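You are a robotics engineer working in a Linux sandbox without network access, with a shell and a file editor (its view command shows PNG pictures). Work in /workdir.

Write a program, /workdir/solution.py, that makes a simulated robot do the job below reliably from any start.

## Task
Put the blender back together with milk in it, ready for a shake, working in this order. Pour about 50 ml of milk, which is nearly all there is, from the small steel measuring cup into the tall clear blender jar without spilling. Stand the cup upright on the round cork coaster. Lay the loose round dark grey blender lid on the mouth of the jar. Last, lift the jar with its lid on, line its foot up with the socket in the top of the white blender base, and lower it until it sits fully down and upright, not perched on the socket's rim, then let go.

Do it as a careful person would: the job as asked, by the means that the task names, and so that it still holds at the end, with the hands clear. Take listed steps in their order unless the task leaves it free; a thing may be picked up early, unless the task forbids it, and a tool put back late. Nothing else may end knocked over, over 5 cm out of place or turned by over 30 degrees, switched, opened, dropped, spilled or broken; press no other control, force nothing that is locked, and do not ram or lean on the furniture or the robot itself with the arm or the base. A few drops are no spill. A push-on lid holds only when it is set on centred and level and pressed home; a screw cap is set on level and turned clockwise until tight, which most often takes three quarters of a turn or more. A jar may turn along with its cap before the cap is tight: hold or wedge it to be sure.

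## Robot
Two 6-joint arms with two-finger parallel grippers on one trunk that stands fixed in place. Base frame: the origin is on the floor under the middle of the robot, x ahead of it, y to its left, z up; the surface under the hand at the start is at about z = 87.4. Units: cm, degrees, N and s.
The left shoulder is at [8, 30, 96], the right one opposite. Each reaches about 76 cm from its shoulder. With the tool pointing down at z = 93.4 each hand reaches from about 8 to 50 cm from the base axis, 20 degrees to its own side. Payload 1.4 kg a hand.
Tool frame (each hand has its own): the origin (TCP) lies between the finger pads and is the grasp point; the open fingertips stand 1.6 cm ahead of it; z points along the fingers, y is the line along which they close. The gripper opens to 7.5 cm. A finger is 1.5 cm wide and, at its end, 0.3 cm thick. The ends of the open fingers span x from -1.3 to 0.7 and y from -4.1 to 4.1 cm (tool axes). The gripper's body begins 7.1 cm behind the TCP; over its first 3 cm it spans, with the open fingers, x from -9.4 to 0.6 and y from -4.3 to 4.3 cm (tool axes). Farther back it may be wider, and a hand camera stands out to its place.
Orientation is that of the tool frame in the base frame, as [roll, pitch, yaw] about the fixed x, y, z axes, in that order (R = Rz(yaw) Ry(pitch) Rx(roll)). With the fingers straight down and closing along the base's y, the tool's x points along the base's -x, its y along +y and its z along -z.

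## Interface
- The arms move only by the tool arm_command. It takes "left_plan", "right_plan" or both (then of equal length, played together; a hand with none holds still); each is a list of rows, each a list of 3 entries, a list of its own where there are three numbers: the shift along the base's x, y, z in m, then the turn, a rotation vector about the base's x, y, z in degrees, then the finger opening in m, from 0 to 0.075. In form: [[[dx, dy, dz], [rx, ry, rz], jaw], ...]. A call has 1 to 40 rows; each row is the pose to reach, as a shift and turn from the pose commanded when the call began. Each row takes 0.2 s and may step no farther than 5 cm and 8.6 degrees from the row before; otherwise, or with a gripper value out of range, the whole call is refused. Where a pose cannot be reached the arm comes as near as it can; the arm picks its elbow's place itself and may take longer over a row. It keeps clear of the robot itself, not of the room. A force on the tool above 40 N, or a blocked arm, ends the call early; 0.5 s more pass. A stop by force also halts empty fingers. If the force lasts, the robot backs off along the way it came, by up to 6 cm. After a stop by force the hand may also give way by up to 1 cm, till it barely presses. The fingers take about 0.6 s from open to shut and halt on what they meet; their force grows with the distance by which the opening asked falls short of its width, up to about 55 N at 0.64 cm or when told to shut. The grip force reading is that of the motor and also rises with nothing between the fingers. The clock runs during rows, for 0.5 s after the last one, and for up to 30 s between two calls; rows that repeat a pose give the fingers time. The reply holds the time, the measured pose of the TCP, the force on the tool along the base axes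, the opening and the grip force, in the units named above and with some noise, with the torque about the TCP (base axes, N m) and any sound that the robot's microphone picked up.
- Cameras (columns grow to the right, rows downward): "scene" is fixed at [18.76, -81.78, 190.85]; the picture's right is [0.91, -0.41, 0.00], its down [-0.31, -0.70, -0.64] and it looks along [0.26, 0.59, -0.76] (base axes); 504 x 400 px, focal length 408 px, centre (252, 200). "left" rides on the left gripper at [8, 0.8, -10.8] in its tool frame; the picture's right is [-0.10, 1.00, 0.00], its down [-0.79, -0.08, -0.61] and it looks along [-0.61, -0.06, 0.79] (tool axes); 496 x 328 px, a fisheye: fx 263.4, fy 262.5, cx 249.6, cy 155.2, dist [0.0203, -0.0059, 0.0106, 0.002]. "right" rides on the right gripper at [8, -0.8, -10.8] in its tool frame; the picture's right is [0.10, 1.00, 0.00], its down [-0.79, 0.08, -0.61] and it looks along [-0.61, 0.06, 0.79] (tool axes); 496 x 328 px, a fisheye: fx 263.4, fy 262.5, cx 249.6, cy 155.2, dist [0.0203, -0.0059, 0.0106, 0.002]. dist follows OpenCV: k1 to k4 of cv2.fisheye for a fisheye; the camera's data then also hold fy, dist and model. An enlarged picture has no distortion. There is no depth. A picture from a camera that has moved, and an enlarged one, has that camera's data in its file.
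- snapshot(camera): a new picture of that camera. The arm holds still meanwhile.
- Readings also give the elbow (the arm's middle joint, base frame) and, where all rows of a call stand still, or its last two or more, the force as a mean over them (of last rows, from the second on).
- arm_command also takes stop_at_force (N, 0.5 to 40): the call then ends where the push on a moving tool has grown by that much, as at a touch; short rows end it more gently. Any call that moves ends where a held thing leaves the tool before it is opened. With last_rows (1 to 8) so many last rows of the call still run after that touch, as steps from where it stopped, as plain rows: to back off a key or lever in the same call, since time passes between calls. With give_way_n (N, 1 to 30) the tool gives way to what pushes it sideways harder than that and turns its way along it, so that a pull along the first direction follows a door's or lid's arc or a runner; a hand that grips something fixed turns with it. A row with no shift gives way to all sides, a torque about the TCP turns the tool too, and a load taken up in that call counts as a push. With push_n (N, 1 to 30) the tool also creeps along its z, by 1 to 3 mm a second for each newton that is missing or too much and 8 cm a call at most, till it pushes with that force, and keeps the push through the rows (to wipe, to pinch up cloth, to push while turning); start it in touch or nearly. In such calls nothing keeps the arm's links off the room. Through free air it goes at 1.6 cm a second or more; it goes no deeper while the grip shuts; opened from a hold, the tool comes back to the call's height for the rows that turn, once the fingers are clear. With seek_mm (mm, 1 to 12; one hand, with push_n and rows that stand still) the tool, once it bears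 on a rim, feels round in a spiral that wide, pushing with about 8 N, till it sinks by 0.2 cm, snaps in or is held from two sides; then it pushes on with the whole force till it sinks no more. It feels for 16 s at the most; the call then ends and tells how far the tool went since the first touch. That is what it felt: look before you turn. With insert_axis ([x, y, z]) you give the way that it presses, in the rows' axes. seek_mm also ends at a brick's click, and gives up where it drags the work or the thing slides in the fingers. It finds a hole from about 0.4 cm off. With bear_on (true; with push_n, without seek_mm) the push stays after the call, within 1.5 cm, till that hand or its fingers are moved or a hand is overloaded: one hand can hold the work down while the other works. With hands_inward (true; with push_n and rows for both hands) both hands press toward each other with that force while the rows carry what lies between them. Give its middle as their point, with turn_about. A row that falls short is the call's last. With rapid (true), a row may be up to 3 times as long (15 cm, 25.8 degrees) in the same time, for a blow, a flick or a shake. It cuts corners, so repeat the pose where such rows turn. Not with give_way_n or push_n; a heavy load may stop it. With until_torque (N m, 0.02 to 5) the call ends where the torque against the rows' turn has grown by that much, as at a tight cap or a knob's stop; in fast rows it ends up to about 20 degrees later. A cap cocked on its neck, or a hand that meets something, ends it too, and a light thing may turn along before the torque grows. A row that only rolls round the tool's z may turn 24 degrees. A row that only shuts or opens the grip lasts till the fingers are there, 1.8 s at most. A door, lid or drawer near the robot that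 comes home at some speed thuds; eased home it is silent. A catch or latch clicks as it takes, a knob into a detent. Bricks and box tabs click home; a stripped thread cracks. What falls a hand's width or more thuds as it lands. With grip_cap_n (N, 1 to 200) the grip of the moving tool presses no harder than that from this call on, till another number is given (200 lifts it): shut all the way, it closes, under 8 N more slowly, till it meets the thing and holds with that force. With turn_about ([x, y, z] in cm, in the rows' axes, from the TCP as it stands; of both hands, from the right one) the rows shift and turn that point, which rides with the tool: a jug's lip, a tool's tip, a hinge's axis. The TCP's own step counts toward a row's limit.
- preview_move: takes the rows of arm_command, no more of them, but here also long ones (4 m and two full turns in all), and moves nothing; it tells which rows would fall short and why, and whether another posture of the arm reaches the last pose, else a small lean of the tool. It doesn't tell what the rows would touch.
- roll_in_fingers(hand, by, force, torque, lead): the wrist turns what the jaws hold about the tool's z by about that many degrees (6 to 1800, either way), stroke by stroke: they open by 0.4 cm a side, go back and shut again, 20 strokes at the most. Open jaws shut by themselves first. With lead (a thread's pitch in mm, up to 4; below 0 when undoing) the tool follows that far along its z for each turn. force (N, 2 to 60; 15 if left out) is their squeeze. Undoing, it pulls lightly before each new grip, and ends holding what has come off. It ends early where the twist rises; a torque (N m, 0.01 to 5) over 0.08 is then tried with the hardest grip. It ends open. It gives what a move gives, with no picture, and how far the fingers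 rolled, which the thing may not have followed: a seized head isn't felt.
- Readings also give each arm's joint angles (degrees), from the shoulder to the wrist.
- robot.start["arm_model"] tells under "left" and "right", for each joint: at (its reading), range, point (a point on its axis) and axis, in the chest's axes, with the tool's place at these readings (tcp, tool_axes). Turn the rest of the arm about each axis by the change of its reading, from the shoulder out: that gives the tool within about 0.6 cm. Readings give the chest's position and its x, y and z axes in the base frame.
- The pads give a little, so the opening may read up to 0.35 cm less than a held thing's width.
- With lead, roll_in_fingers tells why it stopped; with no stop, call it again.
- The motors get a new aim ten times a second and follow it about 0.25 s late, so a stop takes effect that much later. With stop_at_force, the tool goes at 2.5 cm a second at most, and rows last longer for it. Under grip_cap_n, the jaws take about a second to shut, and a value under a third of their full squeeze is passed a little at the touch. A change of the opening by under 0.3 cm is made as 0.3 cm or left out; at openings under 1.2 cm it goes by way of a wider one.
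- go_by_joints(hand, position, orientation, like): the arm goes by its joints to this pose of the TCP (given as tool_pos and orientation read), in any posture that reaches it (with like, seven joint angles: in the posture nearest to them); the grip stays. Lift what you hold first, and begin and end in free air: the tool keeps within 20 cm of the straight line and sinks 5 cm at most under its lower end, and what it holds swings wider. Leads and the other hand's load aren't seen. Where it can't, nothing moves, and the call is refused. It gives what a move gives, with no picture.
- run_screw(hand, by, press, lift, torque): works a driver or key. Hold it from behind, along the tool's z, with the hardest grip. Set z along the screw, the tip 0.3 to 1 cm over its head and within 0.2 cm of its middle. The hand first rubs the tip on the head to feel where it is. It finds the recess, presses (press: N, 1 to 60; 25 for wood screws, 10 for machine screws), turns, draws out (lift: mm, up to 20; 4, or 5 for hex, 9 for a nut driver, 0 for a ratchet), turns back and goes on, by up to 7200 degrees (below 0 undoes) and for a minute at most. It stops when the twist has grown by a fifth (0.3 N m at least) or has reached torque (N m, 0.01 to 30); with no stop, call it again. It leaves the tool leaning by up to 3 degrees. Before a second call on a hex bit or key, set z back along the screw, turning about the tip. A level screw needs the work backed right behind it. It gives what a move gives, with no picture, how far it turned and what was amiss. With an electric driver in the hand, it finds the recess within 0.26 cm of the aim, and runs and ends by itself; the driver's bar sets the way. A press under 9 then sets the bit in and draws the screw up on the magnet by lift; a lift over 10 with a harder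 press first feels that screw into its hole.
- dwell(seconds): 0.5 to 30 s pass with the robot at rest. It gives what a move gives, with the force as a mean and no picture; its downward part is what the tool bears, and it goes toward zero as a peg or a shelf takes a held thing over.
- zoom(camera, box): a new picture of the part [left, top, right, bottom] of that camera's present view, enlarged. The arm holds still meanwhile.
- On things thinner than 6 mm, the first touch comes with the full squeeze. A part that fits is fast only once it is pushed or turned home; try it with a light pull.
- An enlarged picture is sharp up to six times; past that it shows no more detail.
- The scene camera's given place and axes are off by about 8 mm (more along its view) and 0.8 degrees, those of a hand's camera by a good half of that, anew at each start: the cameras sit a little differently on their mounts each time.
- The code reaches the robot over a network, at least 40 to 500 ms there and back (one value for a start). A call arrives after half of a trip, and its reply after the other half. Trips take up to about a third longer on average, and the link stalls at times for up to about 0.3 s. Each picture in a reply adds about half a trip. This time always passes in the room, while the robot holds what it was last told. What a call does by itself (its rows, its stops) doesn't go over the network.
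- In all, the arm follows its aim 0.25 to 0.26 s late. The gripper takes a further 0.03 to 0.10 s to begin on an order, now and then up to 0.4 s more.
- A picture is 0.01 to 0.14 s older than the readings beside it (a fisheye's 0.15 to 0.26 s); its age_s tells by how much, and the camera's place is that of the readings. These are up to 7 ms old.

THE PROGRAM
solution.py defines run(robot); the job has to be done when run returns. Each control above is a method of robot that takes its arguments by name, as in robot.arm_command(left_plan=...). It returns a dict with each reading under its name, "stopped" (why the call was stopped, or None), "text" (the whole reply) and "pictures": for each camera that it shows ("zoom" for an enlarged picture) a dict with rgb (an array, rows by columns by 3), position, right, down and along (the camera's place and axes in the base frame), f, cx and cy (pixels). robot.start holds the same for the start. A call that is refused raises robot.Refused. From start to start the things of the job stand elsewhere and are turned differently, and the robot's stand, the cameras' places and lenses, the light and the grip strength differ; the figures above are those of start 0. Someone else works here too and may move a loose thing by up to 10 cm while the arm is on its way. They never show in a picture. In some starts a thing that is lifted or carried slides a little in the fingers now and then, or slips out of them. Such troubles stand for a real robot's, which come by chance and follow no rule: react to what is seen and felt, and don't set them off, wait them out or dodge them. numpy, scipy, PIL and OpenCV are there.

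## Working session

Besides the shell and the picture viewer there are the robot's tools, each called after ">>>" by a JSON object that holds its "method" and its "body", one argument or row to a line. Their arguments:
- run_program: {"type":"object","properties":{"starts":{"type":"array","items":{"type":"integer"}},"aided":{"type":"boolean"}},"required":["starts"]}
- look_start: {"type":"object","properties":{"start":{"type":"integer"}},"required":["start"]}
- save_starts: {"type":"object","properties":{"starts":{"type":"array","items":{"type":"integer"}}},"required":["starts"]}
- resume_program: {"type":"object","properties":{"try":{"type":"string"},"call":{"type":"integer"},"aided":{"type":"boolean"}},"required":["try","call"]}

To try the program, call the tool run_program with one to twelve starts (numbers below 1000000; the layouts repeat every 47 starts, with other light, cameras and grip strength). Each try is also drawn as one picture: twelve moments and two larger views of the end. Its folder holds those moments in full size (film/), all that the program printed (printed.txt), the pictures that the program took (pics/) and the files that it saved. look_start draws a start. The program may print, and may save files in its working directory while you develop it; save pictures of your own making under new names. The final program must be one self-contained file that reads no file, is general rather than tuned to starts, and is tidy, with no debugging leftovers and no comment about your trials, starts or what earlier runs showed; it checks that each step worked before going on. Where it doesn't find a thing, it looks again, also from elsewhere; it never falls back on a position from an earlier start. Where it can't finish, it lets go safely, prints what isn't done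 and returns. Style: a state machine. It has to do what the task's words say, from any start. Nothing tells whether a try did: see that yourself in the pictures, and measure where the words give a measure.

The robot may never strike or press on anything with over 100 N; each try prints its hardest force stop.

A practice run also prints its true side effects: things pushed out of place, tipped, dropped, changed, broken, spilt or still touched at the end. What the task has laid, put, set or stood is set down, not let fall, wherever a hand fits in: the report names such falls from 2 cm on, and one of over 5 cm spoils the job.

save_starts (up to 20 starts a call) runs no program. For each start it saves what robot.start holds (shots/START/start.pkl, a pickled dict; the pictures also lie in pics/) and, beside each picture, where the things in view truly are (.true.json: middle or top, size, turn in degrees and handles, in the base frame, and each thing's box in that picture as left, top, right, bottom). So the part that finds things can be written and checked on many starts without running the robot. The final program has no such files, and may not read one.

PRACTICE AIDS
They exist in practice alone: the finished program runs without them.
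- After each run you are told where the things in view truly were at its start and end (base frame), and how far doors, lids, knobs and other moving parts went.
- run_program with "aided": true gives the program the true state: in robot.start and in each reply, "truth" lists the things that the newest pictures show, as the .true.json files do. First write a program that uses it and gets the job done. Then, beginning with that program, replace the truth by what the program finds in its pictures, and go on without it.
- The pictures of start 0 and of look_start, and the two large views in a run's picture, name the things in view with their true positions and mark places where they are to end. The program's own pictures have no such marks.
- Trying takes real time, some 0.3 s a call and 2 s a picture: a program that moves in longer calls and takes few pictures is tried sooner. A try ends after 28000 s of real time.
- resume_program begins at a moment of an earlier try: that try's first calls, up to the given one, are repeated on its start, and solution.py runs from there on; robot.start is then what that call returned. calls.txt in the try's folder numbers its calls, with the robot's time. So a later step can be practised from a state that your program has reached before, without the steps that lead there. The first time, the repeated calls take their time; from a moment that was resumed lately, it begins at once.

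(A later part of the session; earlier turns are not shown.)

```bash
cd /workdir; cat src/p80_hands.py
```

```text
# ---------------------------------------------------------------- taking, carrying and putting down

# Weight in N and the place of its centre.
LOADS = {"cup": (1.2, [1, 0, 2]), "lid": (1.0, [0, 0, 1.3]),
         "jar": (5.5, [0.5, 0, 9]), "closed jar": (6.4, [0.5, 0, 11])}
# What a thing is meant to rest on, and how high that is.
RESTS = {"cup": ("coaster", COASTER_TOP), "lid": ("jar", LID_ON_JAR[2, 3]), "closed jar": ("base", SOCKET_FLOOR)}
# The usual shifts and turns of a thing in the fingers, in the tool's axes.
SLIDE = np.array([0.25, 0.12, 0.25, 1.2, 3.0, 1.2])
PAUSES = (24, 11)
# Centimetres a row at which a thing is carried.
PACE = {"cup": 1.5, "lid": 2.0, "jar": 2.5, "closed jar": 2.5}


class Hands(Body):
    """Handles one thing at a time."""

    def __init__(self, robot):
        super().__init__(robot)
        self.failed_grips, self.way_out = [], None

    def plan(self, name, finish_with, finish_from=lambda poses: np.zeros(len(poses))):
        T = self.held_pose() if self.held else self.things[name]

        def usable(arm, grip):
            if self.held:
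                return 0.0 if arm is self.held.arm and grip is self.held.grip else np.inf
            failures = sum(arm is a and grip is g for a, g in self.failed_grips)
            return grip_strain(arm, grip, T[None], without(self.things, name))[0] + 1.0 * failures

        pairs = list(product(self.arms, GRIPS[name])) + ([(self.held.arm, self.held.grip)] if self.held else [])
        move = plan_move(name, T, pairs, self.things, finish_with, finish_from, usable)
        if not np.isfinite(move.cost):
            raise Trouble(f"no grip on the {name} leads to its goal")
        return move

    def make(self, name, move):
        """Takes the thing if need be, and puts it down where the move says; tells whether it is now in hand."""
        if not self.held:
            self.take(name, move.arm, move.grip)
        if move.place is not None:
            self.set_down(move.place)
        return self.held is not None

    def see_from(self, arm, name):
        """The pose of a thing as the hand that waits before it has to go by."""
        T, handle = self.things[name], OUTLINES[name][1]
        looks = self.looks(name, T, hand=arm)
        T = polish(looks, whole(name), T, T, [0.3, 0.3, 0.15, 0, 0, 0 if handle is None else 1.5])
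        if any(score(looks, part, T) < 0.8 * least for part, least in zip(OUTLINES[name], LEAST[name])):
            self.park(arm)
            self.spot_near(name)
            raise Moved(f"the {name} is not where the hand went for it")
        return T

    def take(self, name, arm, grip):
        self.park(self.other(arm))
        arm.set_jaw(grip.jaw)
        planned = self.things[name]
        self.failed_grips.append((arm, grip))
        self.go(arm, arm.joints(planned @ shifted(grip.T, grip.back)), PAUSES)
        T = self.see_from(arm, name)
        self.way_out = arm, T[:3, :3] @ grip.back, grip.jaw
        arm.settle(T @ shifted(grip.T, grip.back), 0.2)
        arm.follow([T @ shifted(grip.T, 0.25 * grip.back)], 1.5)
        arm.follow([T @ grip.T], 0.8)
        arm.settle(T @ grip.T)
        arm.set_jaw(0)
        if not grip.widths[0] < arm.width < grip.widths[1]:
            raise Trouble(f"the fingers did not close on the {name} as they should")
        self.held, self.way_out = Held(name, arm, grip, inv(arm.tool()) @ T), None
        del self.things[name]
        self.lift(shifted(T, LIFT * UP))
        self.check_grip()
        self.hold_at(shifted(T, LIFT * UP))
        self.failed_grips.pop()

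    def holds(self):
        return self.held.arm.width > 0.6 * self.held.grip.widths[0]

    def feel_held(self):
        if not self.holds():
            raise Trouble(f"the {self.held.name} has slipped out of the fingers")

    def see_held(self, helper=None):
        """Measures how the thing sits in the fingers, for it may have slid."""
        self.feel_held()
        name, arm, _, _ = self.held
        T, outline = self.held_pose(), whole(name)
        looks = self.looks(name, T, hand=None if helper else arm, helper=helper)
        fits = np.array([polish(looks, outline, T, arm.tool(), wider * SLIDE) for wider in (1, 2, 4)])
        best = fits[(matched(looks, outline, fits)[0] - [0, 0.01, 0.03]).argmax()]
        if score(looks, outline, best) > 0.7 * LEAST[name][0]:
            self.held = self.held._replace(T=inv(arm.tool()) @ best)

    def check_grip(self, helper=None):
        """Looks at the held thing; if it has slid far, the plans have to be made anew for the grip as it now is."""
        self.see_held(helper)
        name, _, grip, T = self.held
        slide, turned_by = T @ grip.T, angle_between(inv(T), grip.T)
        if np.linalg.norm(slide[:3, 3]) > 2.0 or turned_by > 7:
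            self.held = self.held._replace(grip=regripped(grip, inv(T)))
            raise (Askew if turned_by > 18 else Moved)(f"the {name} has slid in the fingers")

    def watch(self):
        super().watch()
        if self.held:
            self.check_grip()

    def bring(self, *poses, step=1.0, angle=2.5, touching=False):
        """Moves the held thing straight through some poses."""
        self.held.arm.follow([T @ inv(self.held.T) for T in poses], step, angle, touching)
        self.feel_held()

    def hold_at(self, T):
        self.held.arm.settle(T @ inv(self.held.T), 0.15 + 0.015 * self.held.arm.load[3])

    def carry(self, goal):
        """Takes the held thing around all obstacles to a pose, as upright as it is there.

        Where there is such a way, it stays over the counter and does not pass over the floor.
        """
        name, arm, _, in_tool = self.held
        self.park(self.other(arm))
        now, lean, others = self.held_pose(), inv(upright(goal)) @ goal, self.in_way_of(arm)
        start = shifted(upright(now) @ lean, np.clip(0.4 * angle_between(now, upright(now) @ lean) - 1, 0, 8) * UP)
        heading = heading_of(upright(now))
        room = min(arm.room(arm.joints(np.array([start, goal]) @ inv(in_tool))).min() - 0.5, -3)

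        def tools(states):
            return standing(*states.T) @ lean @ inv(in_tool)

        def gap_of(states):
            q, skin = arm.joints(tools(states)), moved_balls(standing(*states.T) @ lean, SKIN[name])
            gaps = [arm.gap(q, arm.width, self.things, others), room_gap(skin, self.things),
                    ball_gap(skin, others) - 2, box_distance(skin[..., :3], TRUNK).min(-1),
                    ball_gap(skin, arm.balls(q)[:, -len(UPPER_BALLS):])]
            return np.where((arm.room(q) > room) & (states[:, 0] > least_x), np.minimum.reduce(gaps), -99)

        short = wrapped(heading_of(upright(goal)) - heading)
        inside = min(start[0, 3], goal[0, 3], self.things["kitchen"][0, 3] + COUNTER_EDGE + 7) - 0.5
        for change, least_x in product((short, short - 360 * np.sign(short)), (inside, inside - 4, -np.inf)):
            states = find_route(np.r_[start[:3, 3], heading], np.r_[goal[:3, 3], heading + change],
                                np.array([1, 1, 1, 4.0]), np.array([9, 10, 9, 25.0]), gap_of, self.rng)
            if states is not None:
                self.travel(arm, tools(states), PACE[name], 2 * PACE[name], PAUSES)
                return self.watch()
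        raise Trouble(f"there is no free way for the {name}")

    def hover(self, T, helper=None):
        """Holds the thing exactly at a pose, going by how it is seen to sit in the fingers."""
        for _ in range(3):
            self.check_grip(helper)
            near = self.held.arm.miss(T @ inv(self.held.T)) < 0.6
            self.hold_at(T)
            if near:
                return

    def lift(self, T):
        weight, centre = LOADS[self.held.name]
        self.held.arm.bear(weight, placed(self.held.T, [centre])[0])
        self.bring(T, step=0.8)

    def lower(self, T):
        """Lowers the thing to where it should rest and lets its support take the weight."""
        self.bring(shifted(T, -0.2 * UP), step=0.3)
        self.held.arm.bear(0)
        if self.held_pose()[2, 3] - T[2, 3] > 1.0:
            self.lift(shifted(T, LIFT * UP))
            raise Trouble(f"the {self.held.name} came to rest too high")

    def feel_down(self, poses, height):
        """Slides the held thing through the poses until it has sunk below a height."""
        for T in poses:
            if self.held_pose()[2, 3] > height:
                self.bring(T, step=0.4, angle=1.0, touching=True)

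    def resting(self, name, T):
        """Where a thing comes to stand that leaves the hand at T."""
        under, height = RESTS.get(name, (None, 0))
        on_it = under in self.things and apart(T, self.things[under]) < 3
        heading = 0 if OUTLINES[name][1] is None else heading_of(upright(T))
        return standing(T[0, 3], T[1, 3], COUNTER + on_it * height, heading)

    def let_go(self):
        name, arm, grip, _ = self.held
        self.things[name], self.held = self.resting(name, self.held_pose()), None
        self.way_out = arm, regripped(grip, arm.tool()).back, grip.jaw
        self.withdraw()

    def withdraw(self):
        """Opens the hand that is at a thing and draws it back."""
        (arm, way, jaw), self.way_out = self.way_out, None
        arm.relax()
        arm.set_jaw(jaw)
        arm.follow([shifted(arm.tool(), way)], 1.2)

    def right_jar(self):
        """Rights a jar that leans on the edge of its foot, by letting it turn in a light grip."""
        arm = self.held.arm
        arm.set_jaw(0, LIGHT_GRIP)
        try:
            for _ in range(8):
                T = self.held_pose()
                if tilt_of(T) < 10:
                    break
                T = T @ rocking(-T[2, :3], -min(tilt_of(T), 8))
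                T[2, 3] = COUNTER + FOOT * np.sin(np.radians(tilt_of(T)))
                arm.follow([pose(arm.tool(arm.meant)[:3, :3], (T @ inv(self.held.T))[:3, 3])], 0.5, touching=True)
                self.held = self.held._replace(T=inv(arm.tool()) @ T)
                self.see_held()
        finally:
            arm.set_jaw(0)
        if tilt_of(self.held_pose()) > 14:
            raise Trouble("the jar does not come upright")

    def set_down(self, T):
        name, arm, _, _ = self.held
        self.carry(shifted(T, LIFT * UP))
        self.hover(shifted(T, LIFT * UP))
        self.hold_at(shifted(T, 0.7 * UP))
        self.lower(T)
        if tilt_of(T) > 5:
            self.right_jar()
        self.let_go()
        if not self.refine(name, hand=arm):
            self.find(name)

    def put_aside(self):
        """Stands the held thing on the nearest free place that the hand reaches."""
        name, arm, grip, _ = self.held
        angles = (0, 10, 20, 30, 40) if "jar" in name else (0,)
        places, costs = map(np.concatenate, zip(*(leaning_places(name, arm, grip, self.things, a) for a in angles)))
        costs += apart(places, self.held_pose()) / 10
        if not np.isfinite(costs).any():
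            raise Trouble(f"there is no free place for the {name}")
        self.failed_grips.append((arm, grip))
        self.set_down(places[(costs + self.rng.random(len(costs))).argmin()])
```

```bash
cd /workdir; cat src/p90_job.py
```

```text
# ---------------------------------------------------------------- the job

# Millilitres; the last ones run so slowly that they stay in the cup.
WANTED_MILK, LEAST_MILK, SLOW_MILK = 50.0, 44.0, 5.5
MOST_TROUBLES = 24


class Job(Hands):
    """A state machine: each state is a method that does one step, checks it and names the next."""

    def __init__(self, robot):
        super().__init__(robot)
        self.counter, self.sightings = None, {hand: [] for hand in SIDE}
        self.milk, self.poured, self.pours, self.tipped = None, None, 0, False
        self.troubles, self.troubles_in_hand = 0, 0

    def run(self):
        state, last_tries = self.survey, 3
        while state:
            try:
                state = state()
            except (Trouble, self.robot.Refused) as trouble:
                print(f"{state.__name__}: {trouble}")
                self.troubles += 8 if isinstance(trouble, Lost) else 1
                self.troubles_in_hand += 4 if isinstance(trouble, Askew) else 1
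                self.troubles_in_hand *= self.held is not None
                if self.troubles < MOST_TROUBLES:
                    state = self.recover
                else:
                    state, last_tries = self.give_up if last_tries else None, last_tries - 1
        left = [step for step, done in self.steps().items() if not done]
        print("Not done: " + "; ".join(left) if left else "The blender is ready.")

    def rests_in_place(self, name, within, lean):
        """Whether a thing was last seen to rest on what it is meant for."""
        under, height = RESTS[name]
        if name not in self.things or under not in self.things or name in self.lost:
            return False
        T, under = self.things[name], self.things[under]
        return apart(T, under) < within and abs(T[2, 3] - under[2, 3] - height) < 0.8 and tilt_of(T) < lean

    def steps(self):
        closed = "closed jar" in self.things or bool(self.held) and self.held.name == "closed jar"
        return {"pour the milk": self.tipped,
                "stand the cup on the coaster": self.rests_in_place("cup", 1.3, 5.0),
                "lay the lid on the jar": closed,
                "seat the jar in the base": self.rests_in_place("closed jar", 1.0, 4.0)}

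    def next_step(self):
        """The first state whose work is still to do; a thing that it has no use for is put aside first."""
        if not self.calibrated:
            return self.calibrate if "kitchen" in self.things else self.survey
        tipped, cup_stands, closed, seated = self.steps().values()
        if not tipped:
            state, name = self.take_cup, "cup"
        elif not cup_stands:
            state, name = self.stand_cup, "cup"
        elif self.poured is None:
            state, name = self.check_milk, None
        elif not closed:
            lid_waits = "lid" in self.things and self.things["lid"][2, 3] < COUNTER + 1
            state, name = (self.place_jar, "jar") if lid_waits else (self.take_lid, "lid")
        else:
            state, name = (self.inspect, None) if seated else (self.take_jar, "closed jar")
        return self.free_hand if self.held and (self.held.name != name or self.troubles_in_hand > 3) else state

    def survey(self):
        for arm in self.arms:
            if arm.tool()[2, 3] < COUNTER + 5:
                arm.follow([shifted(arm.tool(), [-2, 0, 14])])
        self.park()
        self.counter = CounterMap(self.strips())
        self.find("base")
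        self.things["kitchen"] = self.things["base"]
        return self.calibrate

    def calibrate(self):
        """Finds the errors of the arms and the cameras, so that all agree on where things are."""
        for name in ("jar", "cup", "lid", "coaster"):
            self.find(name)
        for arm in self.arms:
            self.sight_counter(arm, self.counter, self.sightings[arm.hand])
        T = true_cameras(self.scene, self.arms, sum(self.sightings.values(), []))
        for name, old in self.things.items():
            self.things[name] = standing(*self.scene.ground(old[:3, 3], T), heading_of(old))
        self.scene.T, self.calibrated = T, True
        for name in without(self.things, "kitchen"):
            self.find(name)
        self.things["kitchen"] = self.things["base"]
        return self.next_step()

    def measure_milk(self):
        """Millilitres in the standing cup, seen from two sides where a hand can get there."""
        self.find("cup")
        cup = self.things["cup"]
        for arm in sorted(self.arms, key=lambda a: -SIDE[a.hand] * cup[1, 3]):
            self.park(self.other(arm))
            helper = self.post(arm, "cup", cup, (22, 40), (42, 58))
            self.watch()
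            milk = milk_seen(self.looks("cup", cup, 0.0, helper=helper), cup)
            if milk is not None:
                return milk
        raise Trouble("the level of the milk cannot be seen")

    def take_cup(self):
        def finish_with(arm, grip):
            to_coaster = min(coaster_strain(arm, grip, self.things).min(), MOVE_COST + 1)
            return pour_strain(arm, grip, self.things).min() + to_coaster

        if self.milk is None:
            self.milk = self.measure_milk()
        self.find("cup")
        self.find("jar")
        if pour_strain_at(self.arms, self.things, self.things["jar"][None])[0] > 2 * MOVE_COST:
            return self.free_hand if self.held else self.fetch_jar
        return self.pour if self.make("cup", self.plan("cup", finish_with)) else self.take_cup

    def fetch_jar(self):
        """Brings a jar that stands too far off to where the milk can be poured into it."""
        def finish_from(jars):
            return shortfall(-pour_strain_at(self.arms, self.things, jars), 0, -MOVE_COST, -MOVE_COST)

        self.make("jar", self.plan("jar", lambda arm, grip: min(self.seating_cost(arm, grip), 3.0), finish_from))
        return self.next_step()

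    def pour(self):
        """Tips the cup just so far that it keeps what is not wanted."""
        _, arm, grip, _ = self.held
        jar, heading = self.things["jar"], HEADINGS[easiest(pour_strain(arm, grip, self.things))]
        self.carry(pouring(jar, grip, heading, 0))
        kept = self.milk - WANTED_MILK - SLOW_MILK - 3 * self.pours
        onset, last = tilt_that_leaves(self.milk + 15), tilt_that_leaves(kept) if kept > 2 else MOST_TILT
        self.bring(*pouring(jar, grip, heading, np.linspace(0, onset, 8)), angle=5.0)
        self.watch()
        self.bring(*pouring(jar, grip, heading, np.linspace(onset, last - 5, 12)), angle=2.0)
        self.see_held()
        self.hold_at(pouring(jar, grip, heading, last))
        self.robot.dwell(seconds=6)
        self.tipped, self.poured, self.pours = True, None, self.pours + 1
        self.bring(*pouring(jar, grip, heading, np.linspace(last, 0, 12)), angle=5.0)
        return self.stand_cup

    def stand_cup(self):
        if not self.held:
            self.find("cup")
            self.find("coaster")
        if self.make("cup", self.plan("cup", lambda arm, grip: coaster_strain(arm, grip, self.things).min())):
            costs = coaster_strain(self.held.arm, self.held.grip, self.things)
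            self.set_down(coaster_places(self.things)[easiest(costs)])
            self.find("coaster")
            if not self.steps()["stand the cup on the coaster"]:
                raise Trouble("the cup stands off the middle of the coaster")
        return self.next_step()

    def check_milk(self):
        left = self.measure_milk()
        self.poured = self.milk - left
        print(f"About {self.poured:.0f} of {self.milk:.0f} ml are in the jar.")
        self.tipped = self.poured > LEAST_MILK or left < 6 or self.pours > 2
        return self.next_step()

    def seating_cost(self, arm, grip):
        return seat_strain(arm, grip, self.things, self.scene.eye).min()

    def place_jar(self):
        """Stands the jar where the lid can be laid on it and from where it can be lifted onto the base."""
        self.find("jar")
        move = self.plan("jar", self.seating_cost, lambda jars: lid_strain_at(self.arms, self.things, jars))
        if move.place is not None:
            self.make("jar", move)
            return self.place_jar
        return self.free_hand if self.held else self.take_lid

    def take_lid(self):
        self.find("lid")
        self.find("jar")
        move = self.plan("lid", lambda arm, grip: lid_strain(arm, grip, self.things, self.things["jar"]).min())
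        return self.lay_lid if self.make("lid", move) else self.take_lid

    def lay_lid(self):
        _, arm, grip, _ = self.held
        best = easiest(lid_strain(arm, grip, self.things, self.things["jar"]))
        above = shifted(lid_places(self.things["jar"])[best], LIFT * UP)
        self.carry(above)
        for aside in (0, -0.35, 0.35, 0):
            self.lift(above)
            self.refine("jar")
            place = dipping(arm, lid_places(self.things["jar"])[best], 0, aside, 0, 0)
            self.dip_lid(place)
            if self.held_pose()[2, 3] < place[2, 3] + 0.14:
                break
        self.let_go()
        self.refine("jar")
        if not (self.see_askew("lid", hand=arm) and self.rests_in_place("lid", 0.6, 2.0)):
            self.things["lid"] = upright(self.things["lid"])
            raise Trouble("the lid does not lie flat on the jar")
        del self.things["lid"]
        self.things["closed jar"] = self.things.pop("jar")
        return self.next_step()

    def dip_lid(self, place):
        """Dips the near edge of the lid into the jar's mouth, draws it to the wall, and lets the far edge down."""
        arm = self.held.arm
        self.hover(dipping(arm, place, 0.6, 0, LIFT))
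        self.bring(dipping(arm, place, 0.6, 0, 0.7), dipping(arm, place, -0.5, 0, 0.7), step=0.3)
        self.bring(dipping(arm, place, -0.5, 0, -0.1, 0), step=0.3, angle=1.0, touching=True)
        self.lower(place)

    def take_jar(self):
        self.find("closed jar")
        self.refine("base")
        return self.seat_jar if self.make("closed jar", self.plan("closed jar", self.seating_cost)) else self.take_jar

    def seat_jar(self):
        _, arm, grip, _ = self.held
        seat = seat_places(self.things)[easiest(seat_strain(arm, grip, self.things, self.scene.eye))]
        self.carry(before_seat(arm, seat))
        helper = self.post_at_socket(self.other(arm))
        for ahead, aside in ((0.9, 0), (1.3, 0), (1.1, 0.6), (1.1, -0.6)):
            self.hover(dipping(arm, seat, ahead, aside, OVER_RIM), helper)
            self.ease_in(seat, ahead, aside)
            self.see_held(helper)
            if self.held_pose()[2, 3] < seat[2, 3] + 1.2 and apart(self.held_pose(), seat) < 1.5:
                arm.bear(0)
                self.let_go()
                return self.inspect
            self.bring(dipping(arm, seat, 0, 0, OVER_RIM + 0.7), step=0.5, touching=True)
        raise Trouble("the jar's foot does not enter the socket")

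    def ease_in(self, seat, ahead, aside):
        """Dips the near edge of the foot into the socket, draws it back till it drops, and rights the jar."""
        arm, floor = self.held.arm, seat[2, 3]
        self.bring(dipping(arm, seat, ahead, aside, SOCKET_DEPTH - 0.5), dipping(arm, seat, ahead - 0.5, aside, -1.0),
                   step=0.4)
        self.feel_down([dipping(arm, seat, back, 0.7 * (-1) ** i, -1.0)
                        for i, back in enumerate(np.arange(ahead - 0.8, -1.2, -0.3))], floor + 1.7)
        self.feel_down([dipping(arm, seat, back, 0, -1.0, 0) for back in (0, -0.4, 0.4, 0)], floor + 0.4)

    def post_at_socket(self, arm):
        """Brings a hand's camera level with the socket and makes it agree with the scene camera on where that is."""
        base, outline = self.things["base"], whole("base")
        if not self.post(arm, "base", base, (30, 70), (8, 30)):
            return None
        looks = self.looks("base", base, helper=arm)[1:]
        seen = polish(looks, outline, base, base, [0.4, 0.4, 0.4, 0, 0, 0])
        if score(looks, outline, seen) < 0.6 * LEAST["base"][0]:
            return None
        arm.errors[6:9] += (base - seen)[:3, 3]
        return arm

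    def inspect(self):
        """With the hands clear, looks whether all still holds."""
        self.park()
        self.find("cup")
        self.find("coaster")
        if not self.see_askew("closed jar"):
            self.find("closed jar")
        if not all(self.steps().values()):
            raise Trouble("not everything is in its place")

    def free_hand(self):
        self.put_aside()
        self.troubles_in_hand = 0
        return self.next_step()

    def back_off(self):
        """Takes the hand away from a thing that it does not hold, and a held thing off its support."""
        if self.held and not self.holds():
            if not self.pours:
                self.milk = None
            self.let_go()
        elif self.way_out:
            self.withdraw()
        elif self.held and room_gap(moved_balls(self.held_pose(), SKIN[self.held.name]), self.things) < 0.5:
            self.lift(shifted(self.held_pose(), LIFT * UP))

    def recover(self):
        self.back_off()
        gone = self.gone()
        self.lost.update(gone)
        for name in gone:
            self.find(name)
        return self.next_step()

    def give_up(self):
        self.back_off()
        self.lost.update(self.gone())
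        if self.held:
            self.put_aside()
        self.park()


def run(robot):
    Job(robot).run()
```

```bash
cd /workdir; cat src/p70_senses.py src/p60_outlines.py
```

```text
# ---------------------------------------------------------------- moving about and looking

# T is the pose of the thing in the tool's frame.
Held = namedtuple("Held", "name arm grip T")


class Moved(Trouble):
    """A thing is no longer where it was seen."""


class Askew(Trouble):
    """A thing has turned so far in the fingers that it has to be taken anew."""


class Lost(Trouble):
    """A thing is seen nowhere, by any camera."""


class Body:
    """Both arms and the three cameras, with what is known of the things."""

    STRIPS = [(50, -46), (50, -13), (50, 20)]
    SIGHT = unit(np.array([0, -0.25, 1.0]))

    def __init__(self, robot):
        self.robot, self.rng = robot, np.random.default_rng(0)
        self.arms = [Arm(robot, hand) for hand in SIDE]
        self.scene = View(robot.start["pictures"]["scene"])
        self.things, self.held, self.calibrated = {}, None, False
        # Things that have left their places, and those that only a hand's camera has seen.
        self.lost, self.unwatched = set(), set()

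    def other(self, arm):
        return self.arms[arm is self.arms[0]]

    def free_arms(self):
        return [arm for arm in self.arms if not self.held or arm is not self.held.arm]

    def held_pose(self):
        return self.held.arm.tool() @ self.held.T

    def in_way_of(self, arm):
        """Balls of the other arm and of what it holds."""
        balls = self.other(arm).balls()
        if self.held and self.held.arm is not arm:
            return np.vstack([balls, moved_balls(self.held_pose(), SKIN[self.held.name])])
        return balls

    def travel(self, arm, path, step, angle, pauses=()):
        """Follows a path. Before it, and at some distances from its end, it looks whether anything has moved."""
        left = np.linalg.norm(path[:, :3, 3] - path[-1, :3, 3], axis=1)
        for leg in np.split(path, sorted({np.argmax(left < far) for far in pauses if left[0] > far + 3})):
            self.watch()
            arm.follow(leg, step, angle)

    def reach(self, arm, postures, pauses=()):
        """Goes to the first of the postures to which there is a way; tells whether there was one."""
        for q in postures[:3]:
            path = arm.route(q, self.things, self.in_way_of(arm), self.rng)
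            if path is not None:
                self.travel(arm, path, 4.5, 8.0, pauses)
                return True
        return False

    def go(self, arm, q, pauses=()):
        if not self.reach(arm, [q, q], pauses):
            raise Trouble(f"there is no free way for the {arm.hand} arm")

    def park(self, *arms):
        for arm in arms or self.free_arms():
            if np.abs(arm.q - PARKED).max() > 5:
                self.go(arm, PARKED)

    def viewpoints(self, arm, name, T, distances, slopes):
        """Free postures from which the hand's camera sees a thing, nearest first."""
        middle, radius = bounds(name, T)
        low, high = [-130, -15, -50, distances[0]], [130, 80, 50, distances[1]]
        heading, lean, roll, far = self.rng.uniform(low, high, (8000, 4)).T
        cameras = (pose(pointing(heading, lean, roll)) @ arm.mount)[:, :3, :3]
        sight = cameras @ self.SIGHT
        eyes, slope = middle - far[:, None] * sight, -np.degrees(np.arcsin(sight[:, 2]))
        q = arm.joints(pose(cameras, eyes) @ inv(arm.mount))
        fine = np.flatnonzero((arm.room(q) > 8) & (slope > slopes[0]) & (slope < slopes[1]))[:600]
        rays = np.linspace(np.c_[eyes[fine], np.ones(len(fine))], np.r_[middle, radius / 3], 14, axis=1)[:, :11]
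        clear = np.minimum(room_gap(rays, without(self.things, name, "coaster"), worktop=False),
                           ball_gap(rays, self.other(arm).balls())) > 0
        fine = fine[clear & (arm.gap(q[fine], arm.jaw, self.things, self.in_way_of(arm)) > 3.5)]
        cost = np.linalg.norm(q[fine] - arm.q, axis=1) - 3 * np.minimum(arm.room(q[fine]), 20) + 3 * far[fine]
        return q[fine[np.argsort(cost)]]

    def post(self, arm, name, T, distances, slopes):
        """Brings a hand's camera to where it sees a thing. Gives the arm, or None if it does not get there."""
        return arm if self.reach(arm, self.viewpoints(arm, name, T, distances, slopes)) else None

    def enlarged(self, camera, wide, *regions):
        """The part of a camera's wide view that holds some balls, each a middle and a radius."""
        uv = wide.project(np.vstack([middle + radius * DIRECTIONS for middle, radius in regions]))
        span = np.clip(np.ptp(uv, axis=0), wide.size / 6, wide.size)
        low = np.clip((uv.min(0) + uv.max(0) - span) / 2, 0, wide.size - span)
        reply = self.robot.zoom(camera=camera, box=[int(c) for c in np.r_[low, low + span]])
        view = View(reply["pictures"]["zoom"])
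        view.T = wide.T @ inv(wide.given) @ view.given
        return view

    def strips(self):
        return [self.enlarged("scene", self.scene, (np.array([x, y, COUNTER + 2]), 22)) for x, y in self.STRIPS]

    def hand_view(self, arm):
        return View(self.robot.snapshot(camera=arm.hand)["pictures"][arm.hand], arm.camera())

    def look_at(self, view, name, T):
        """The edges of a view, without those of the arms and the other things in front of a thing."""
        things = {**self.things, self.held.name: self.held_pose()} if self.held else self.things
        covers = [moved_balls(at, COVERS[other]) for other, at in without(things, name).items() if other in COVERS]
        balls = np.vstack([arm.balls() for arm in self.arms] + covers)
        far = np.linalg.norm(balls[:, :3] - view.eye, axis=1)
        return Look(view, balls[(far > balls[:, 3] + 1.5) & (far < np.linalg.norm(bounds(name, T)[0] - view.eye) + 4)])

    def looks(self, name, T, reach=2.0, hand=None, helper=None):
        """Looks at a thing by the scene camera, the camera of the working hand and, enlarged, that of a helper."""
        region = bounds(name, T, reach)
        views = [self.enlarged("scene", self.scene, region)]
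        if hand:
            views.append(self.hand_view(hand))
        if helper:
            views.append(self.enlarged(helper.hand, self.hand_view(helper), region))
        return [self.look_at(view, name, T) for view in views]

    def gone(self):
        """The things that are missing from their places, though these can be seen."""
        things = without(self.things, "kitchen", *self.lost, *self.unwatched)
        if not things:
            return []
        overview = self.enlarged("scene", self.scene, *(bounds(*thing) for thing in things.items()))
        return [name for name, T in things.items()
                if missing([self.look_at(overview, name, T)], name, T) and missing(self.looks(name, T), name, T)]

    def watch(self):
        gone = self.gone()
        if gone:
            raise Moved(f"the {gone[0]} has moved")

    def note(self, name, T):
        self.things[name] = T
        self.lost.discard(name)
        self.unwatched.discard(name)

    def refine(self, name, **cameras):
        """Measures a known thing afresh; tells whether it is seen about where it was."""
        T, (body, handle) = self.things[name], OUTLINES[name]
        looks = self.looks(name, T, **cameras)
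        T = polish(looks, whole(name), T, T, [0.4, 0.4, 0, 0, 0, 0 if handle is None else 1.5])
        seen = score(looks, body, T) > LEAST[name][0]
        if seen:
            self.note(name, T)
        return seen

    def taken(self, name, T):
        """Whether another thing is known to stand at a place."""
        others = without(self.things, name, "kitchen", *self.lost)
        return any(apart(T, at) < 6 and {name, other} != {"cup", "coaster"} for other, at in others.items())

    def spot(self, name, T, reach, helper=None):
        """Notes where a thing stands, and how it is turned, if it is seen within reach of T; tells whether it is."""
        looks, outline = self.looks(name, T, reach, helper=helper)[-1:], whole(name)
        T, sure = fit_standing(looks, name, T, reach)
        if self.taken(name, T):
            return False
        if reach > 4:
            return sure > 0.7 and self.spot(name, T, 0.8, helper)
        if not self.calibrated:
            # The camera's pose is uncertain, so the thing may seem to lean, or to be nearer or farther.
            frame = pose(looks[0].view.T[:3, :3], bounds(name, T)[0])
            seeming = polish(looks, outline, T, frame, [0.2, 0.2, 2.0, 1.0, 1.0, 0.7])
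            sure = max(sure, score(looks, outline, seeming) / LEAST[name][0])
        if sure >= 1:
            self.note(name, T)
        return sure >= 1

    def see_askew(self, name, **cameras):
        """Measures a thing that may sit too high or tilted on another; tells whether it is seen."""
        T, outline = self.things[name], whole(name)
        looks = self.looks(name, T, 4.0, **cameras)
        spread = np.array([0.2, 0.2, 0.15, 1.0, 1.0, 0 if OUTLINES[name][1] is None else 2.0])
        guesses = ((T, 1), (T, 4), (shifted(T, SOCKET_DEPTH * UP), 4))
        fits = np.array([polish(looks, outline, guess, guess, wider * spread) for guess, wider in guesses])
        best = fits[(matched(looks, outline, fits)[0] - [0, 0.03, 0.05]).argmax()]
        seen = score(looks, outline, best) > LEAST[name][0]
        if len(looks) == 1:
            # One camera hardly tells how far away the thing is.
            sight = unit(bounds(name, best)[0] - self.scene.eye)
            best = shifted(best, np.clip((T - best)[:3, 3] @ sight, -2, 2) * sight)
        if seen:
            self.note(name, best)
        return seen

    def spot_near(self, name):
        T = self.things[name]
        return self.see_askew(name) if T[2, 3] > COUNTER + 1 else self.spot(name, T, 12)

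    def candidates(self, name):
        """The likeliest places for a thing anywhere on the counter."""
        if name == "base":
            views = [self.enlarged("scene", self.scene, (np.array([76, -22, COUNTER + 16]), 26))]
            spans = (60, 92), (-50, 5)
        else:
            views, spans = self.strips(), ((30, 72), (-70, 45))
        looks = [self.look_at(view, name, standing(60, 0, COUNTER)) for view in views]
        x, y = (np.arange(*span, 0.3) for span in spans)
        places = best_places(looks, OUTLINES[name][0][::3], standing(0, 0, COUNTER), x, y, 12)
        fits = [fit_standing(looks, name, T, 0.5) for T in places if not self.taken(name, T)]
        return [T for T, _ in sorted(fits, key=lambda fit: -fit[1])[:3]]

    def find(self, name):
        """Finds a thing that is not in hand: where it was, near there, anywhere, and then with the hands' cameras."""
        if self.held and self.held.name == name:
            return
        if name in self.things:
            if self.refine(name) or name in self.lost and self.spot_near(name):
                return
            self.park()
            if self.refine(name) or self.spot_near(name):
                return
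        self.lost.add(name)
        self.park()
        guesses = self.candidates(name)
        if any(self.spot(name, T, 1.5) for T in guesses):
            return
        sweep = [standing(48, y, COUNTER) for y in (-45, -25, -5, 15)] * (name != "base")
        for T in ([self.things[name]] if name in self.things else []) + guesses[:1] + sweep:
            for arm in sorted(self.free_arms(), key=lambda a: -SIDE[a.hand] * T[1, 3]):
                if self.post(arm, name, T, (35, 50), (45, 80)) or self.post(arm, name, T, (40, 70), (20, 45)):
                    if self.spot(name, T, 12, arm):
                        self.unwatched.add(name)
                        return self.park(arm)
                    self.park(arm)
        raise Lost(f"the {name} is not to be found")

    def calibration_postures(self, arm, count):
        """Postures that show the counter to the hand's camera and differ as much as may be."""
        q = self.rng.uniform(JOINT_LOW, JOINT_HIGH, (60000, 6))
        q[:, 0] = self.rng.uniform(-25, 55, len(q))
        q = q[joint_room(q) > 12]
        C = arm.camera(q)
        sight, high = C[:, :3, :3] @ self.SIGHT, C[:, 2, 3] - COUNTER
        x, y, _ = (C[:, :3, 3] - sight * (high / sight[:, 2])[:, None] - self.things["kitchen"][:3, 3]).T
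        q = q[(sight[:, 2] < -0.55) & (high > 15) & (x > -34) & (x < -18) & (y > -25) & (y < 45)]
        q = q[arm.gap(q, WIDE, self.things) > 5.5]
        chosen = [q[0]]
        while len(chosen) < count:
            chosen.append(q[cdist(q / q.std(0), chosen / q.std(0)).min(1).argmax()])
        return chosen

    def sight_counter(self, arm, counter, found):
        """Adds to found pictures of the counter from many postures, each located on the counter's map."""
        for _ in range(3):
            if len(found) >= 6:
                break
            todo = self.calibration_postures(arm, 8)
            while todo and len(found) < 8:
                if self.reach(arm, [todo.pop(cdist([arm.q], todo).argmin())]):
                    view = self.hand_view(arm)
                    match = counter.locate(view)
                    if match:
                        some = self.rng.permutation(len(match[0]))[:60]
                        found.append((arm, arm.q, view, match[0][some], match[1][some]))
        self.park(arm)
        if len(found) < 4:
            raise Trouble(f"the {arm.hand} camera does not recognise the counter")


# ---------------------------------------------------------------- finding things by their outlines


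def edge(points, thick=0.0, seen_from=(0, 0), dark=0.0, weight=1.0):
    """Rows of an outline. Each holds a place and its direction, the offset from there to the silhouette
    of a round body, two directions from which the edge shows, the side that is darker, and a weight."""
    columns = [points, unit(np.gradient(points, axis=0)), *seen_from]
    numbers = np.broadcast_arrays(thick, dark * weight, weight * (dark == 0), points[:, 0])[:3]
    return np.c_[np.hstack([np.broadcast_to(c, points.shape) for c in columns]), np.transpose(numbers)]


def hoop(radius, z, half=0, above=0, step=0.6, **kind):
    """A level circle, or its near (1) or far (-1) half, as seen from above (1) or below (-1)."""
    n = int(2 * np.pi * radius / step)
    return edge(ring(radius, z, n), seen_from=(half * ring(1, 0, n), above * UP), **kind)


def flanks(line, radius, step=0.6, dark=0.0, **kind):
    """Both silhouettes of a round body along a line."""
    rows = along(np.c_[line, np.broadcast_to(radius, len(line))], step)
    return np.vstack([edge(rows[:, :3], s * rows[:, 3], dark=s * dark, **kind) for s in (1, -1)])


def upright_line(*heights):
    return np.outer(heights, UP)


def raised(outline, height):
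    return outline + np.r_[0, 0, height, np.zeros(outline.shape[1] - 3)]


CUP_HANDLE = along([[5.0, -0.7, 5.1], [11.45, -1.0, 5.1], [12.15, -0.7, 5.1], [12.45, 0, 5.1],
                    [12.15, 0.7, 5.1], [11.45, 1.0, 5.1], [5.0, 0.7, 5.1]], 0.4)
CUP_OUTLINE = np.vstack([hoop(3.82, 5.08, half=1, thick=0.1, step=0.4), hoop(3.82, 5.08, half=-1, above=1, thick=0.1),
                         hoop(3.82, 5.08, above=1, thick=-0.09, step=0.4), hoop(3.52, 0.12, half=1),
                         flanks(upright_line(0.5, 4.7), [3.56, 3.79], 0.4)])
FOOT_OUTLINE = np.vstack([hoop(4.76, 0, half=1, above=1, dark=1, step=0.4),
                          flanks(upright_line(0.2, 2.2), 4.78, dark=1),
                          hoop(4.84, 3.15, half=1, weight=0.5), hoop(5.6, 4.5, half=1, weight=0.5)])
GLASS_OUTLINE = np.vstack([FOOT_OUTLINE, flanks(upright_line(5.5, 21.5), [5.84, 7.18])])
HANDLE_OUTLINE = flanks(JAR_HANDLE, TUBE, 0.4)
LID_OUTLINE = np.vstack([hoop(7.4, 1.69, half=1), hoop(7.4, 1.69, half=-1, above=1, dark=1),
                         hoop(7.3, 0.86, half=1, weight=0.5), hoop(7.3, 0.86, half=-1, above=-1, dark=-1),
                         hoop(1.98, 4.28, above=1, step=0.4), hoop(1.98, 1.76, half=1, above=1, step=0.4, weight=0.5),
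                         flanks(upright_line(2.0, 4.1), KNOB, 0.4, seen_from=(0, UP))])

# For each thing the part that looks the same from all round, and the part that tells its heading.
OUTLINES = {
    "cup": (CUP_OUTLINE, edge(CUP_HANDLE)),
    "jar": (np.vstack([GLASS_OUTLINE, hoop(7.1, 22.05), hoop(4.8, 3.0, half=-1, above=1, dark=1)]), HANDLE_OUTLINE),
    "closed jar": (np.vstack([GLASS_OUTLINE, raised(LID_OUTLINE, LID_ON_JAR[2, 3])]), HANDLE_OUTLINE),
    "lid": (LID_OUTLINE, None),
    "coaster": (hoop(4.76, COASTER_TOP, step=0.4), None),
    "base": (np.vstack([hoop(SOCKET_INNER, SOCKET_RIM), hoop(SOCKET_OUTER, SOCKET_RIM),
                        hoop(SOCKET_INNER, SOCKET_FLOOR, half=-1, above=1, weight=0.5),
                        flanks(upright_line(SOCKET_FLOOR + 0.3, SOCKET_RIM - 0.2), SOCKET_OUTER, 0.4)]), None),
}


# The least scores of these parts at which a thing counts as seen, and a ball (x, z, radius) around it.
LEAST = {"cup": (0.36, 0.30), "jar": (0.27, 0.20), "closed jar": (0.36, 0.20),
         "lid": (0.39,), "coaster": (0.5,), "base": (0.36,)}
BOUNDS = {"cup": (4, 3, 9.5), "jar": (1, 11, 15), "closed jar": (1, 12, 16),
          "lid": (0, 2, 9), "coaster": (0, 0, 7), "base": (0, 15, 8)}

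# Balls that cover the parts of a thing through which nothing shows, and the edge of the wall cupboard.
LID_COVER = np.vstack([np.c_[ring(5.3, 1.3, 10), np.full(10, 2.3)], [0, 0, 1.8, 3.4]])
CUP_COVER = np.vstack([np.c_[ring(2.5, 1.0, 12), np.full(12, 1.7)], [0, 0, 2.7, 4.3]])
COVERS = {"cup": CUP_COVER, "lid": LID_COVER, "jar": np.array([[0, 0, 2.2, 5.8]]),
          "closed jar": np.vstack([moved_balls(LID_ON_JAR, LID_COVER), [0, 0, 2.2, 5.8]]),
          "kitchen": along([[-1.5, -40, 51, 6], [-1.5, 60, 51, 6]], 3.0)}
DIRECTIONS = unit(np.random.default_rng(0).normal(size=(200, 3)))


def bounds(name, T, margin=0.0):
    x, z, radius = BOUNDS[name]
    return placed(T, [[x, 0, z]])[0], radius + margin


def silhouette(X, way, radius, eye):
    """Where the sight grazes a round body that runs along the way through X."""
    aside = np.cross(way, eye - X)
    return X + radius * aside / np.sqrt(np.maximum((aside * aside).sum(-1, keepdims=True) - radius ** 2, 1.0))


def whole(name):
    return np.vstack([part for part in OUTLINES[name] if part is not None])


class Look:
    """The direction of the edges in a view, whatever their contrast, except where balls hide them."""

    BLURS = np.array([0.6, 1.0, 1.5, 2.2, 3.3, 5.0])

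    def __init__(self, view, balls=()):
        self.view, self.blurred = view, {}
        log = np.log(view.rgb.astype(np.float32) + 12)
        grey, colour = log.mean(2), cv2.GaussianBlur(log[..., 0] - log[..., 2], (0, 0), 1.0)
        fine = cv2.GaussianBlur(grey, (0, 0), 0.5) - 0.8 * cv2.GaussianBlur(grey, (0, 0), 1.5)
        slopes = [cv2.Scharr(c, -1, 1, 0) + 1j * cv2.Scharr(c, -1, 0, 1) for c in (fine, colour, grey)]
        power = np.abs(slopes[0]) ** 2 + np.abs(slopes[1]) ** 2
        either = (slopes[0] ** 2 + slopes[1] ** 2) / (power + 2 * np.median(power) + 1e-6)
        signed = slopes[2] / np.sqrt(np.abs(slopes[2]) ** 2 + 4 * np.median(np.abs(slopes[2]) ** 2) + 1e-6)
        self.maps = np.dstack([either.real, either.imag, signed.real, signed.imag]).astype(np.float32)
        self.free = np.ones(grey.shape, np.float32)
        for *centre, radius in balls:
            sight = unit(centre - view.eye)
            if sight @ view.T[:3, 2] > 0.2:
                across = unit(np.cross(sight, view.T[:3, 0]))
                rim = centre + ring(radius, 0, 12) @ [across, np.cross(sight, across), sight]
                cv2.fillConvexPoly(self.free, view.project(rim).round().astype(np.int32), 0)

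    def _lookup(self, uv, pixels):
        blur = self.BLURS[np.abs(self.BLURS - pixels).argmin()]
        if blur not in self.blurred:
            soft = cv2.GaussianBlur(self.maps, (0, 0), blur)
            self.blurred[blur] = np.pad(np.dstack([soft * self.free[..., None], self.free]), ((1, 1), (1, 1), (0, 0)))
        u, v = (np.clip(uv[..., i] + 1.5, 0, self.view.size[i] + 1).astype(int) for i in (0, 1))
        return self.blurred[blur][v, u]

    def match(self, outline, T, grain, like):
        """Summed agreement of the outline at the poses T with the edges, and the summed weight that shows.

        Each piece counts by its length in the picture; which pieces face the camera goes by the poses in like.
        """
        view = self.view
        X, way = placed(T, outline[:, :3]), outline[:, 3:6] @ np.swapaxes(T[..., :3, :3], -1, -2)
        to_eye = ((view.eye - like[..., None, :3, 3]) @ like[..., :3, :3]) - outline[:, :3]
        far = np.linalg.norm(to_eye, axis=-1)
        facing, level = ((to_eye * outline[:, i:i + 3]).sum(-1) / far for i in (6, 9))
        shows = (facing >= 0) & ((level > 0.08) | (outline[:, 11] == 0))
        length = np.sqrt(np.maximum(1 - ((to_eye * outline[:, 3:6]).sum(-1) / far) ** 2, 0))
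        length *= shows * np.minimum(np.linalg.norm(view.eye - like[..., None, :3, 3], axis=-1) / far, 1.5)
        X = silhouette(X, way, outline[:, 12:13], view.eye)
        uv = view.project(X)
        dx, dy = np.moveaxis(unit(view.project(X + 0.05 * way) - uv), -1, 0)
        c, s, gx, gy, free = np.moveaxis(self._lookup(uv, grain * view.focal[0] / far[0].mean()), -1, 0)
        dark, plain = outline[:, 13] * length, outline[:, 14] * length
        found = plain * (c * (dy * dy - dx * dx) - 2 * s * dx * dy) + dark * (gy * dx - gx * dy)
        return found.sum(-1), ((plain + np.abs(dark)) * free).sum(-1)


def matched(looks, outline, poses, grain=0.03, like=None):
    """For each pose, the shares of an outline that lie on edges and that show; edges are blurred by grain cm."""
    sums = [np.sum([look.match(outline, some, grain, some if like is None else like[None]) for look in looks], 0)
            for some in np.array_split(poses, len(poses) // 400 + 1)]
    return np.hstack(sums) / np.abs(outline[:, 13:]).sum()


def agreement(looks, outline, poses, grain=0.03):
    """How well what shows of an outline lies on the edges at each pose, up to 1."""
    found, showing = matched(looks, outline, poses, grain)
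    return found / np.maximum(showing, 0.4)


def score(looks, outline, T):
    return agreement(looks, outline, T[None])[0]


def missing(looks, name, T):
    """Whether enough of a thing's place shows, but not the thing."""
    found, showing = matched(looks, OUTLINES[name][0], T[None], 0.06)[:, 0]
    return showing > 0.3 and found < 0.45 * LEAST[name][0] * showing


def best_places(looks, outline, T, xs, ys, count=1):
    """The best distinct poses among those shifted from T over a level grid."""
    poses = shifted(T, np.dstack(np.meshgrid(xs, ys, 0.0)))
    step = xs[1] - xs[0]
    found = agreement(looks, outline, poses.reshape(-1, 4, 4), 0.6 * step).reshape(poses.shape[:2])
    peaks = found == maximum_filter(found, int(2.5 / step))
    return poses[peaks][np.argsort(-found[peaks])[:count]]


def polish(looks, outline, T, frame, spread):
    """The best pose near T, by the cross-entropy method; spread is that of shifts and turns in the frame."""
    rng, spread, local = np.random.default_rng(0), np.asarray(spread, float), inv(frame) @ T
    mean, cov = np.zeros(6), np.eye(6)

    def poses_of(x):
        return frame @ pose(turn(x[..., 3:] * spread[3:]), x[..., :3] * spread[:3]) @ local

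    for _ in range(12):
        x = rng.multivariate_normal(mean, cov, 70 * np.count_nonzero(spread))
        poses = poses_of(x)
        grain = 0.3 * placed(poses, outline[::8, :3]).std(0).mean()
        found = matched(looks, outline, poses, grain, poses_of(mean))[0] - 0.002 * (x * x) @ (spread > 0)
        best = x[np.argsort(-found)[:len(x) // 7]]
        mean, cov = best.mean(0), 0.8 * np.cov(best.T) + 0.2 * cov
    return poses_of(mean)


def fit_standing(looks, name, T, reach):
    """The pose of a standing thing within reach of T, and how sure that is: from 1 on it counts as seen."""
    body, handle = OUTLINES[name]
    steps = np.arange(-reach, reach + 0.01, 0.15 + reach / 80)
    T = best_places(looks, body, T, steps, steps)[0]
    T = polish(looks, body, T, T, [0.15, 0.15, 0, 0, 0, 0])
    if handle is not None:
        poses = T @ standing(0, 0, 0, np.arange(0, 360, 0.7))
        T = poses[matched(looks, handle, poses, 0.08)[0].argmax()]
        T = polish(looks, whole(name), T, T, [0.05, 0.05, 0, 0, 0, 0.7])
    return T, min(score(looks, part, T) / least for part, least in zip(OUTLINES[name], LEAST[name]))


def milk_seen(looks, cup):
    """Millilitres in a standing cup, from the height at which the milk meets the far wall; None if unclear."""
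    levels, arc, sums = np.arange(CUP_FLOOR - 0.1, 3.2, 0.02), edge(ring(CUP_INNER, 0, 120)[32:89]), 0
    for look in looks:
        T = polish([look], whole("cup"), cup, cup, [0.25, 0.25, 0, 0, 0, 1.0])
        poses = standing(T[0, 3], T[1, 3], T[2, 3] + levels, bearing(look.view.eye - T[:3, 3]))
        sums = sums + matched([look], arc, poses)[0] * (score([look], CUP_OUTLINE, T) > LEAST["cup"][0])
    level = np.average(levels, weights=np.exp((sums - sums.max()) / 0.02))
    return np.pi * CUP_INNER ** 2 * max(level - CUP_FLOOR, 0) if sums.max() > 0.25 else None


def tilt_that_leaves(millilitres):
    """The tilt at which the cup holds no more than this."""
    tilts, x = np.arange(90, 20, -0.5), np.linspace(-CUP_INNER, CUP_INNER, 200)
    depth = np.maximum(CUP_HEIGHT - CUP_FLOOR - np.outer(np.tan(np.radians(tilts)), CUP_INNER - x), 0)
    return np.interp(millilitres, depth @ np.sqrt(CUP_INNER ** 2 - x * x) * 2 * (x[1] - x[0]), tilts)
```

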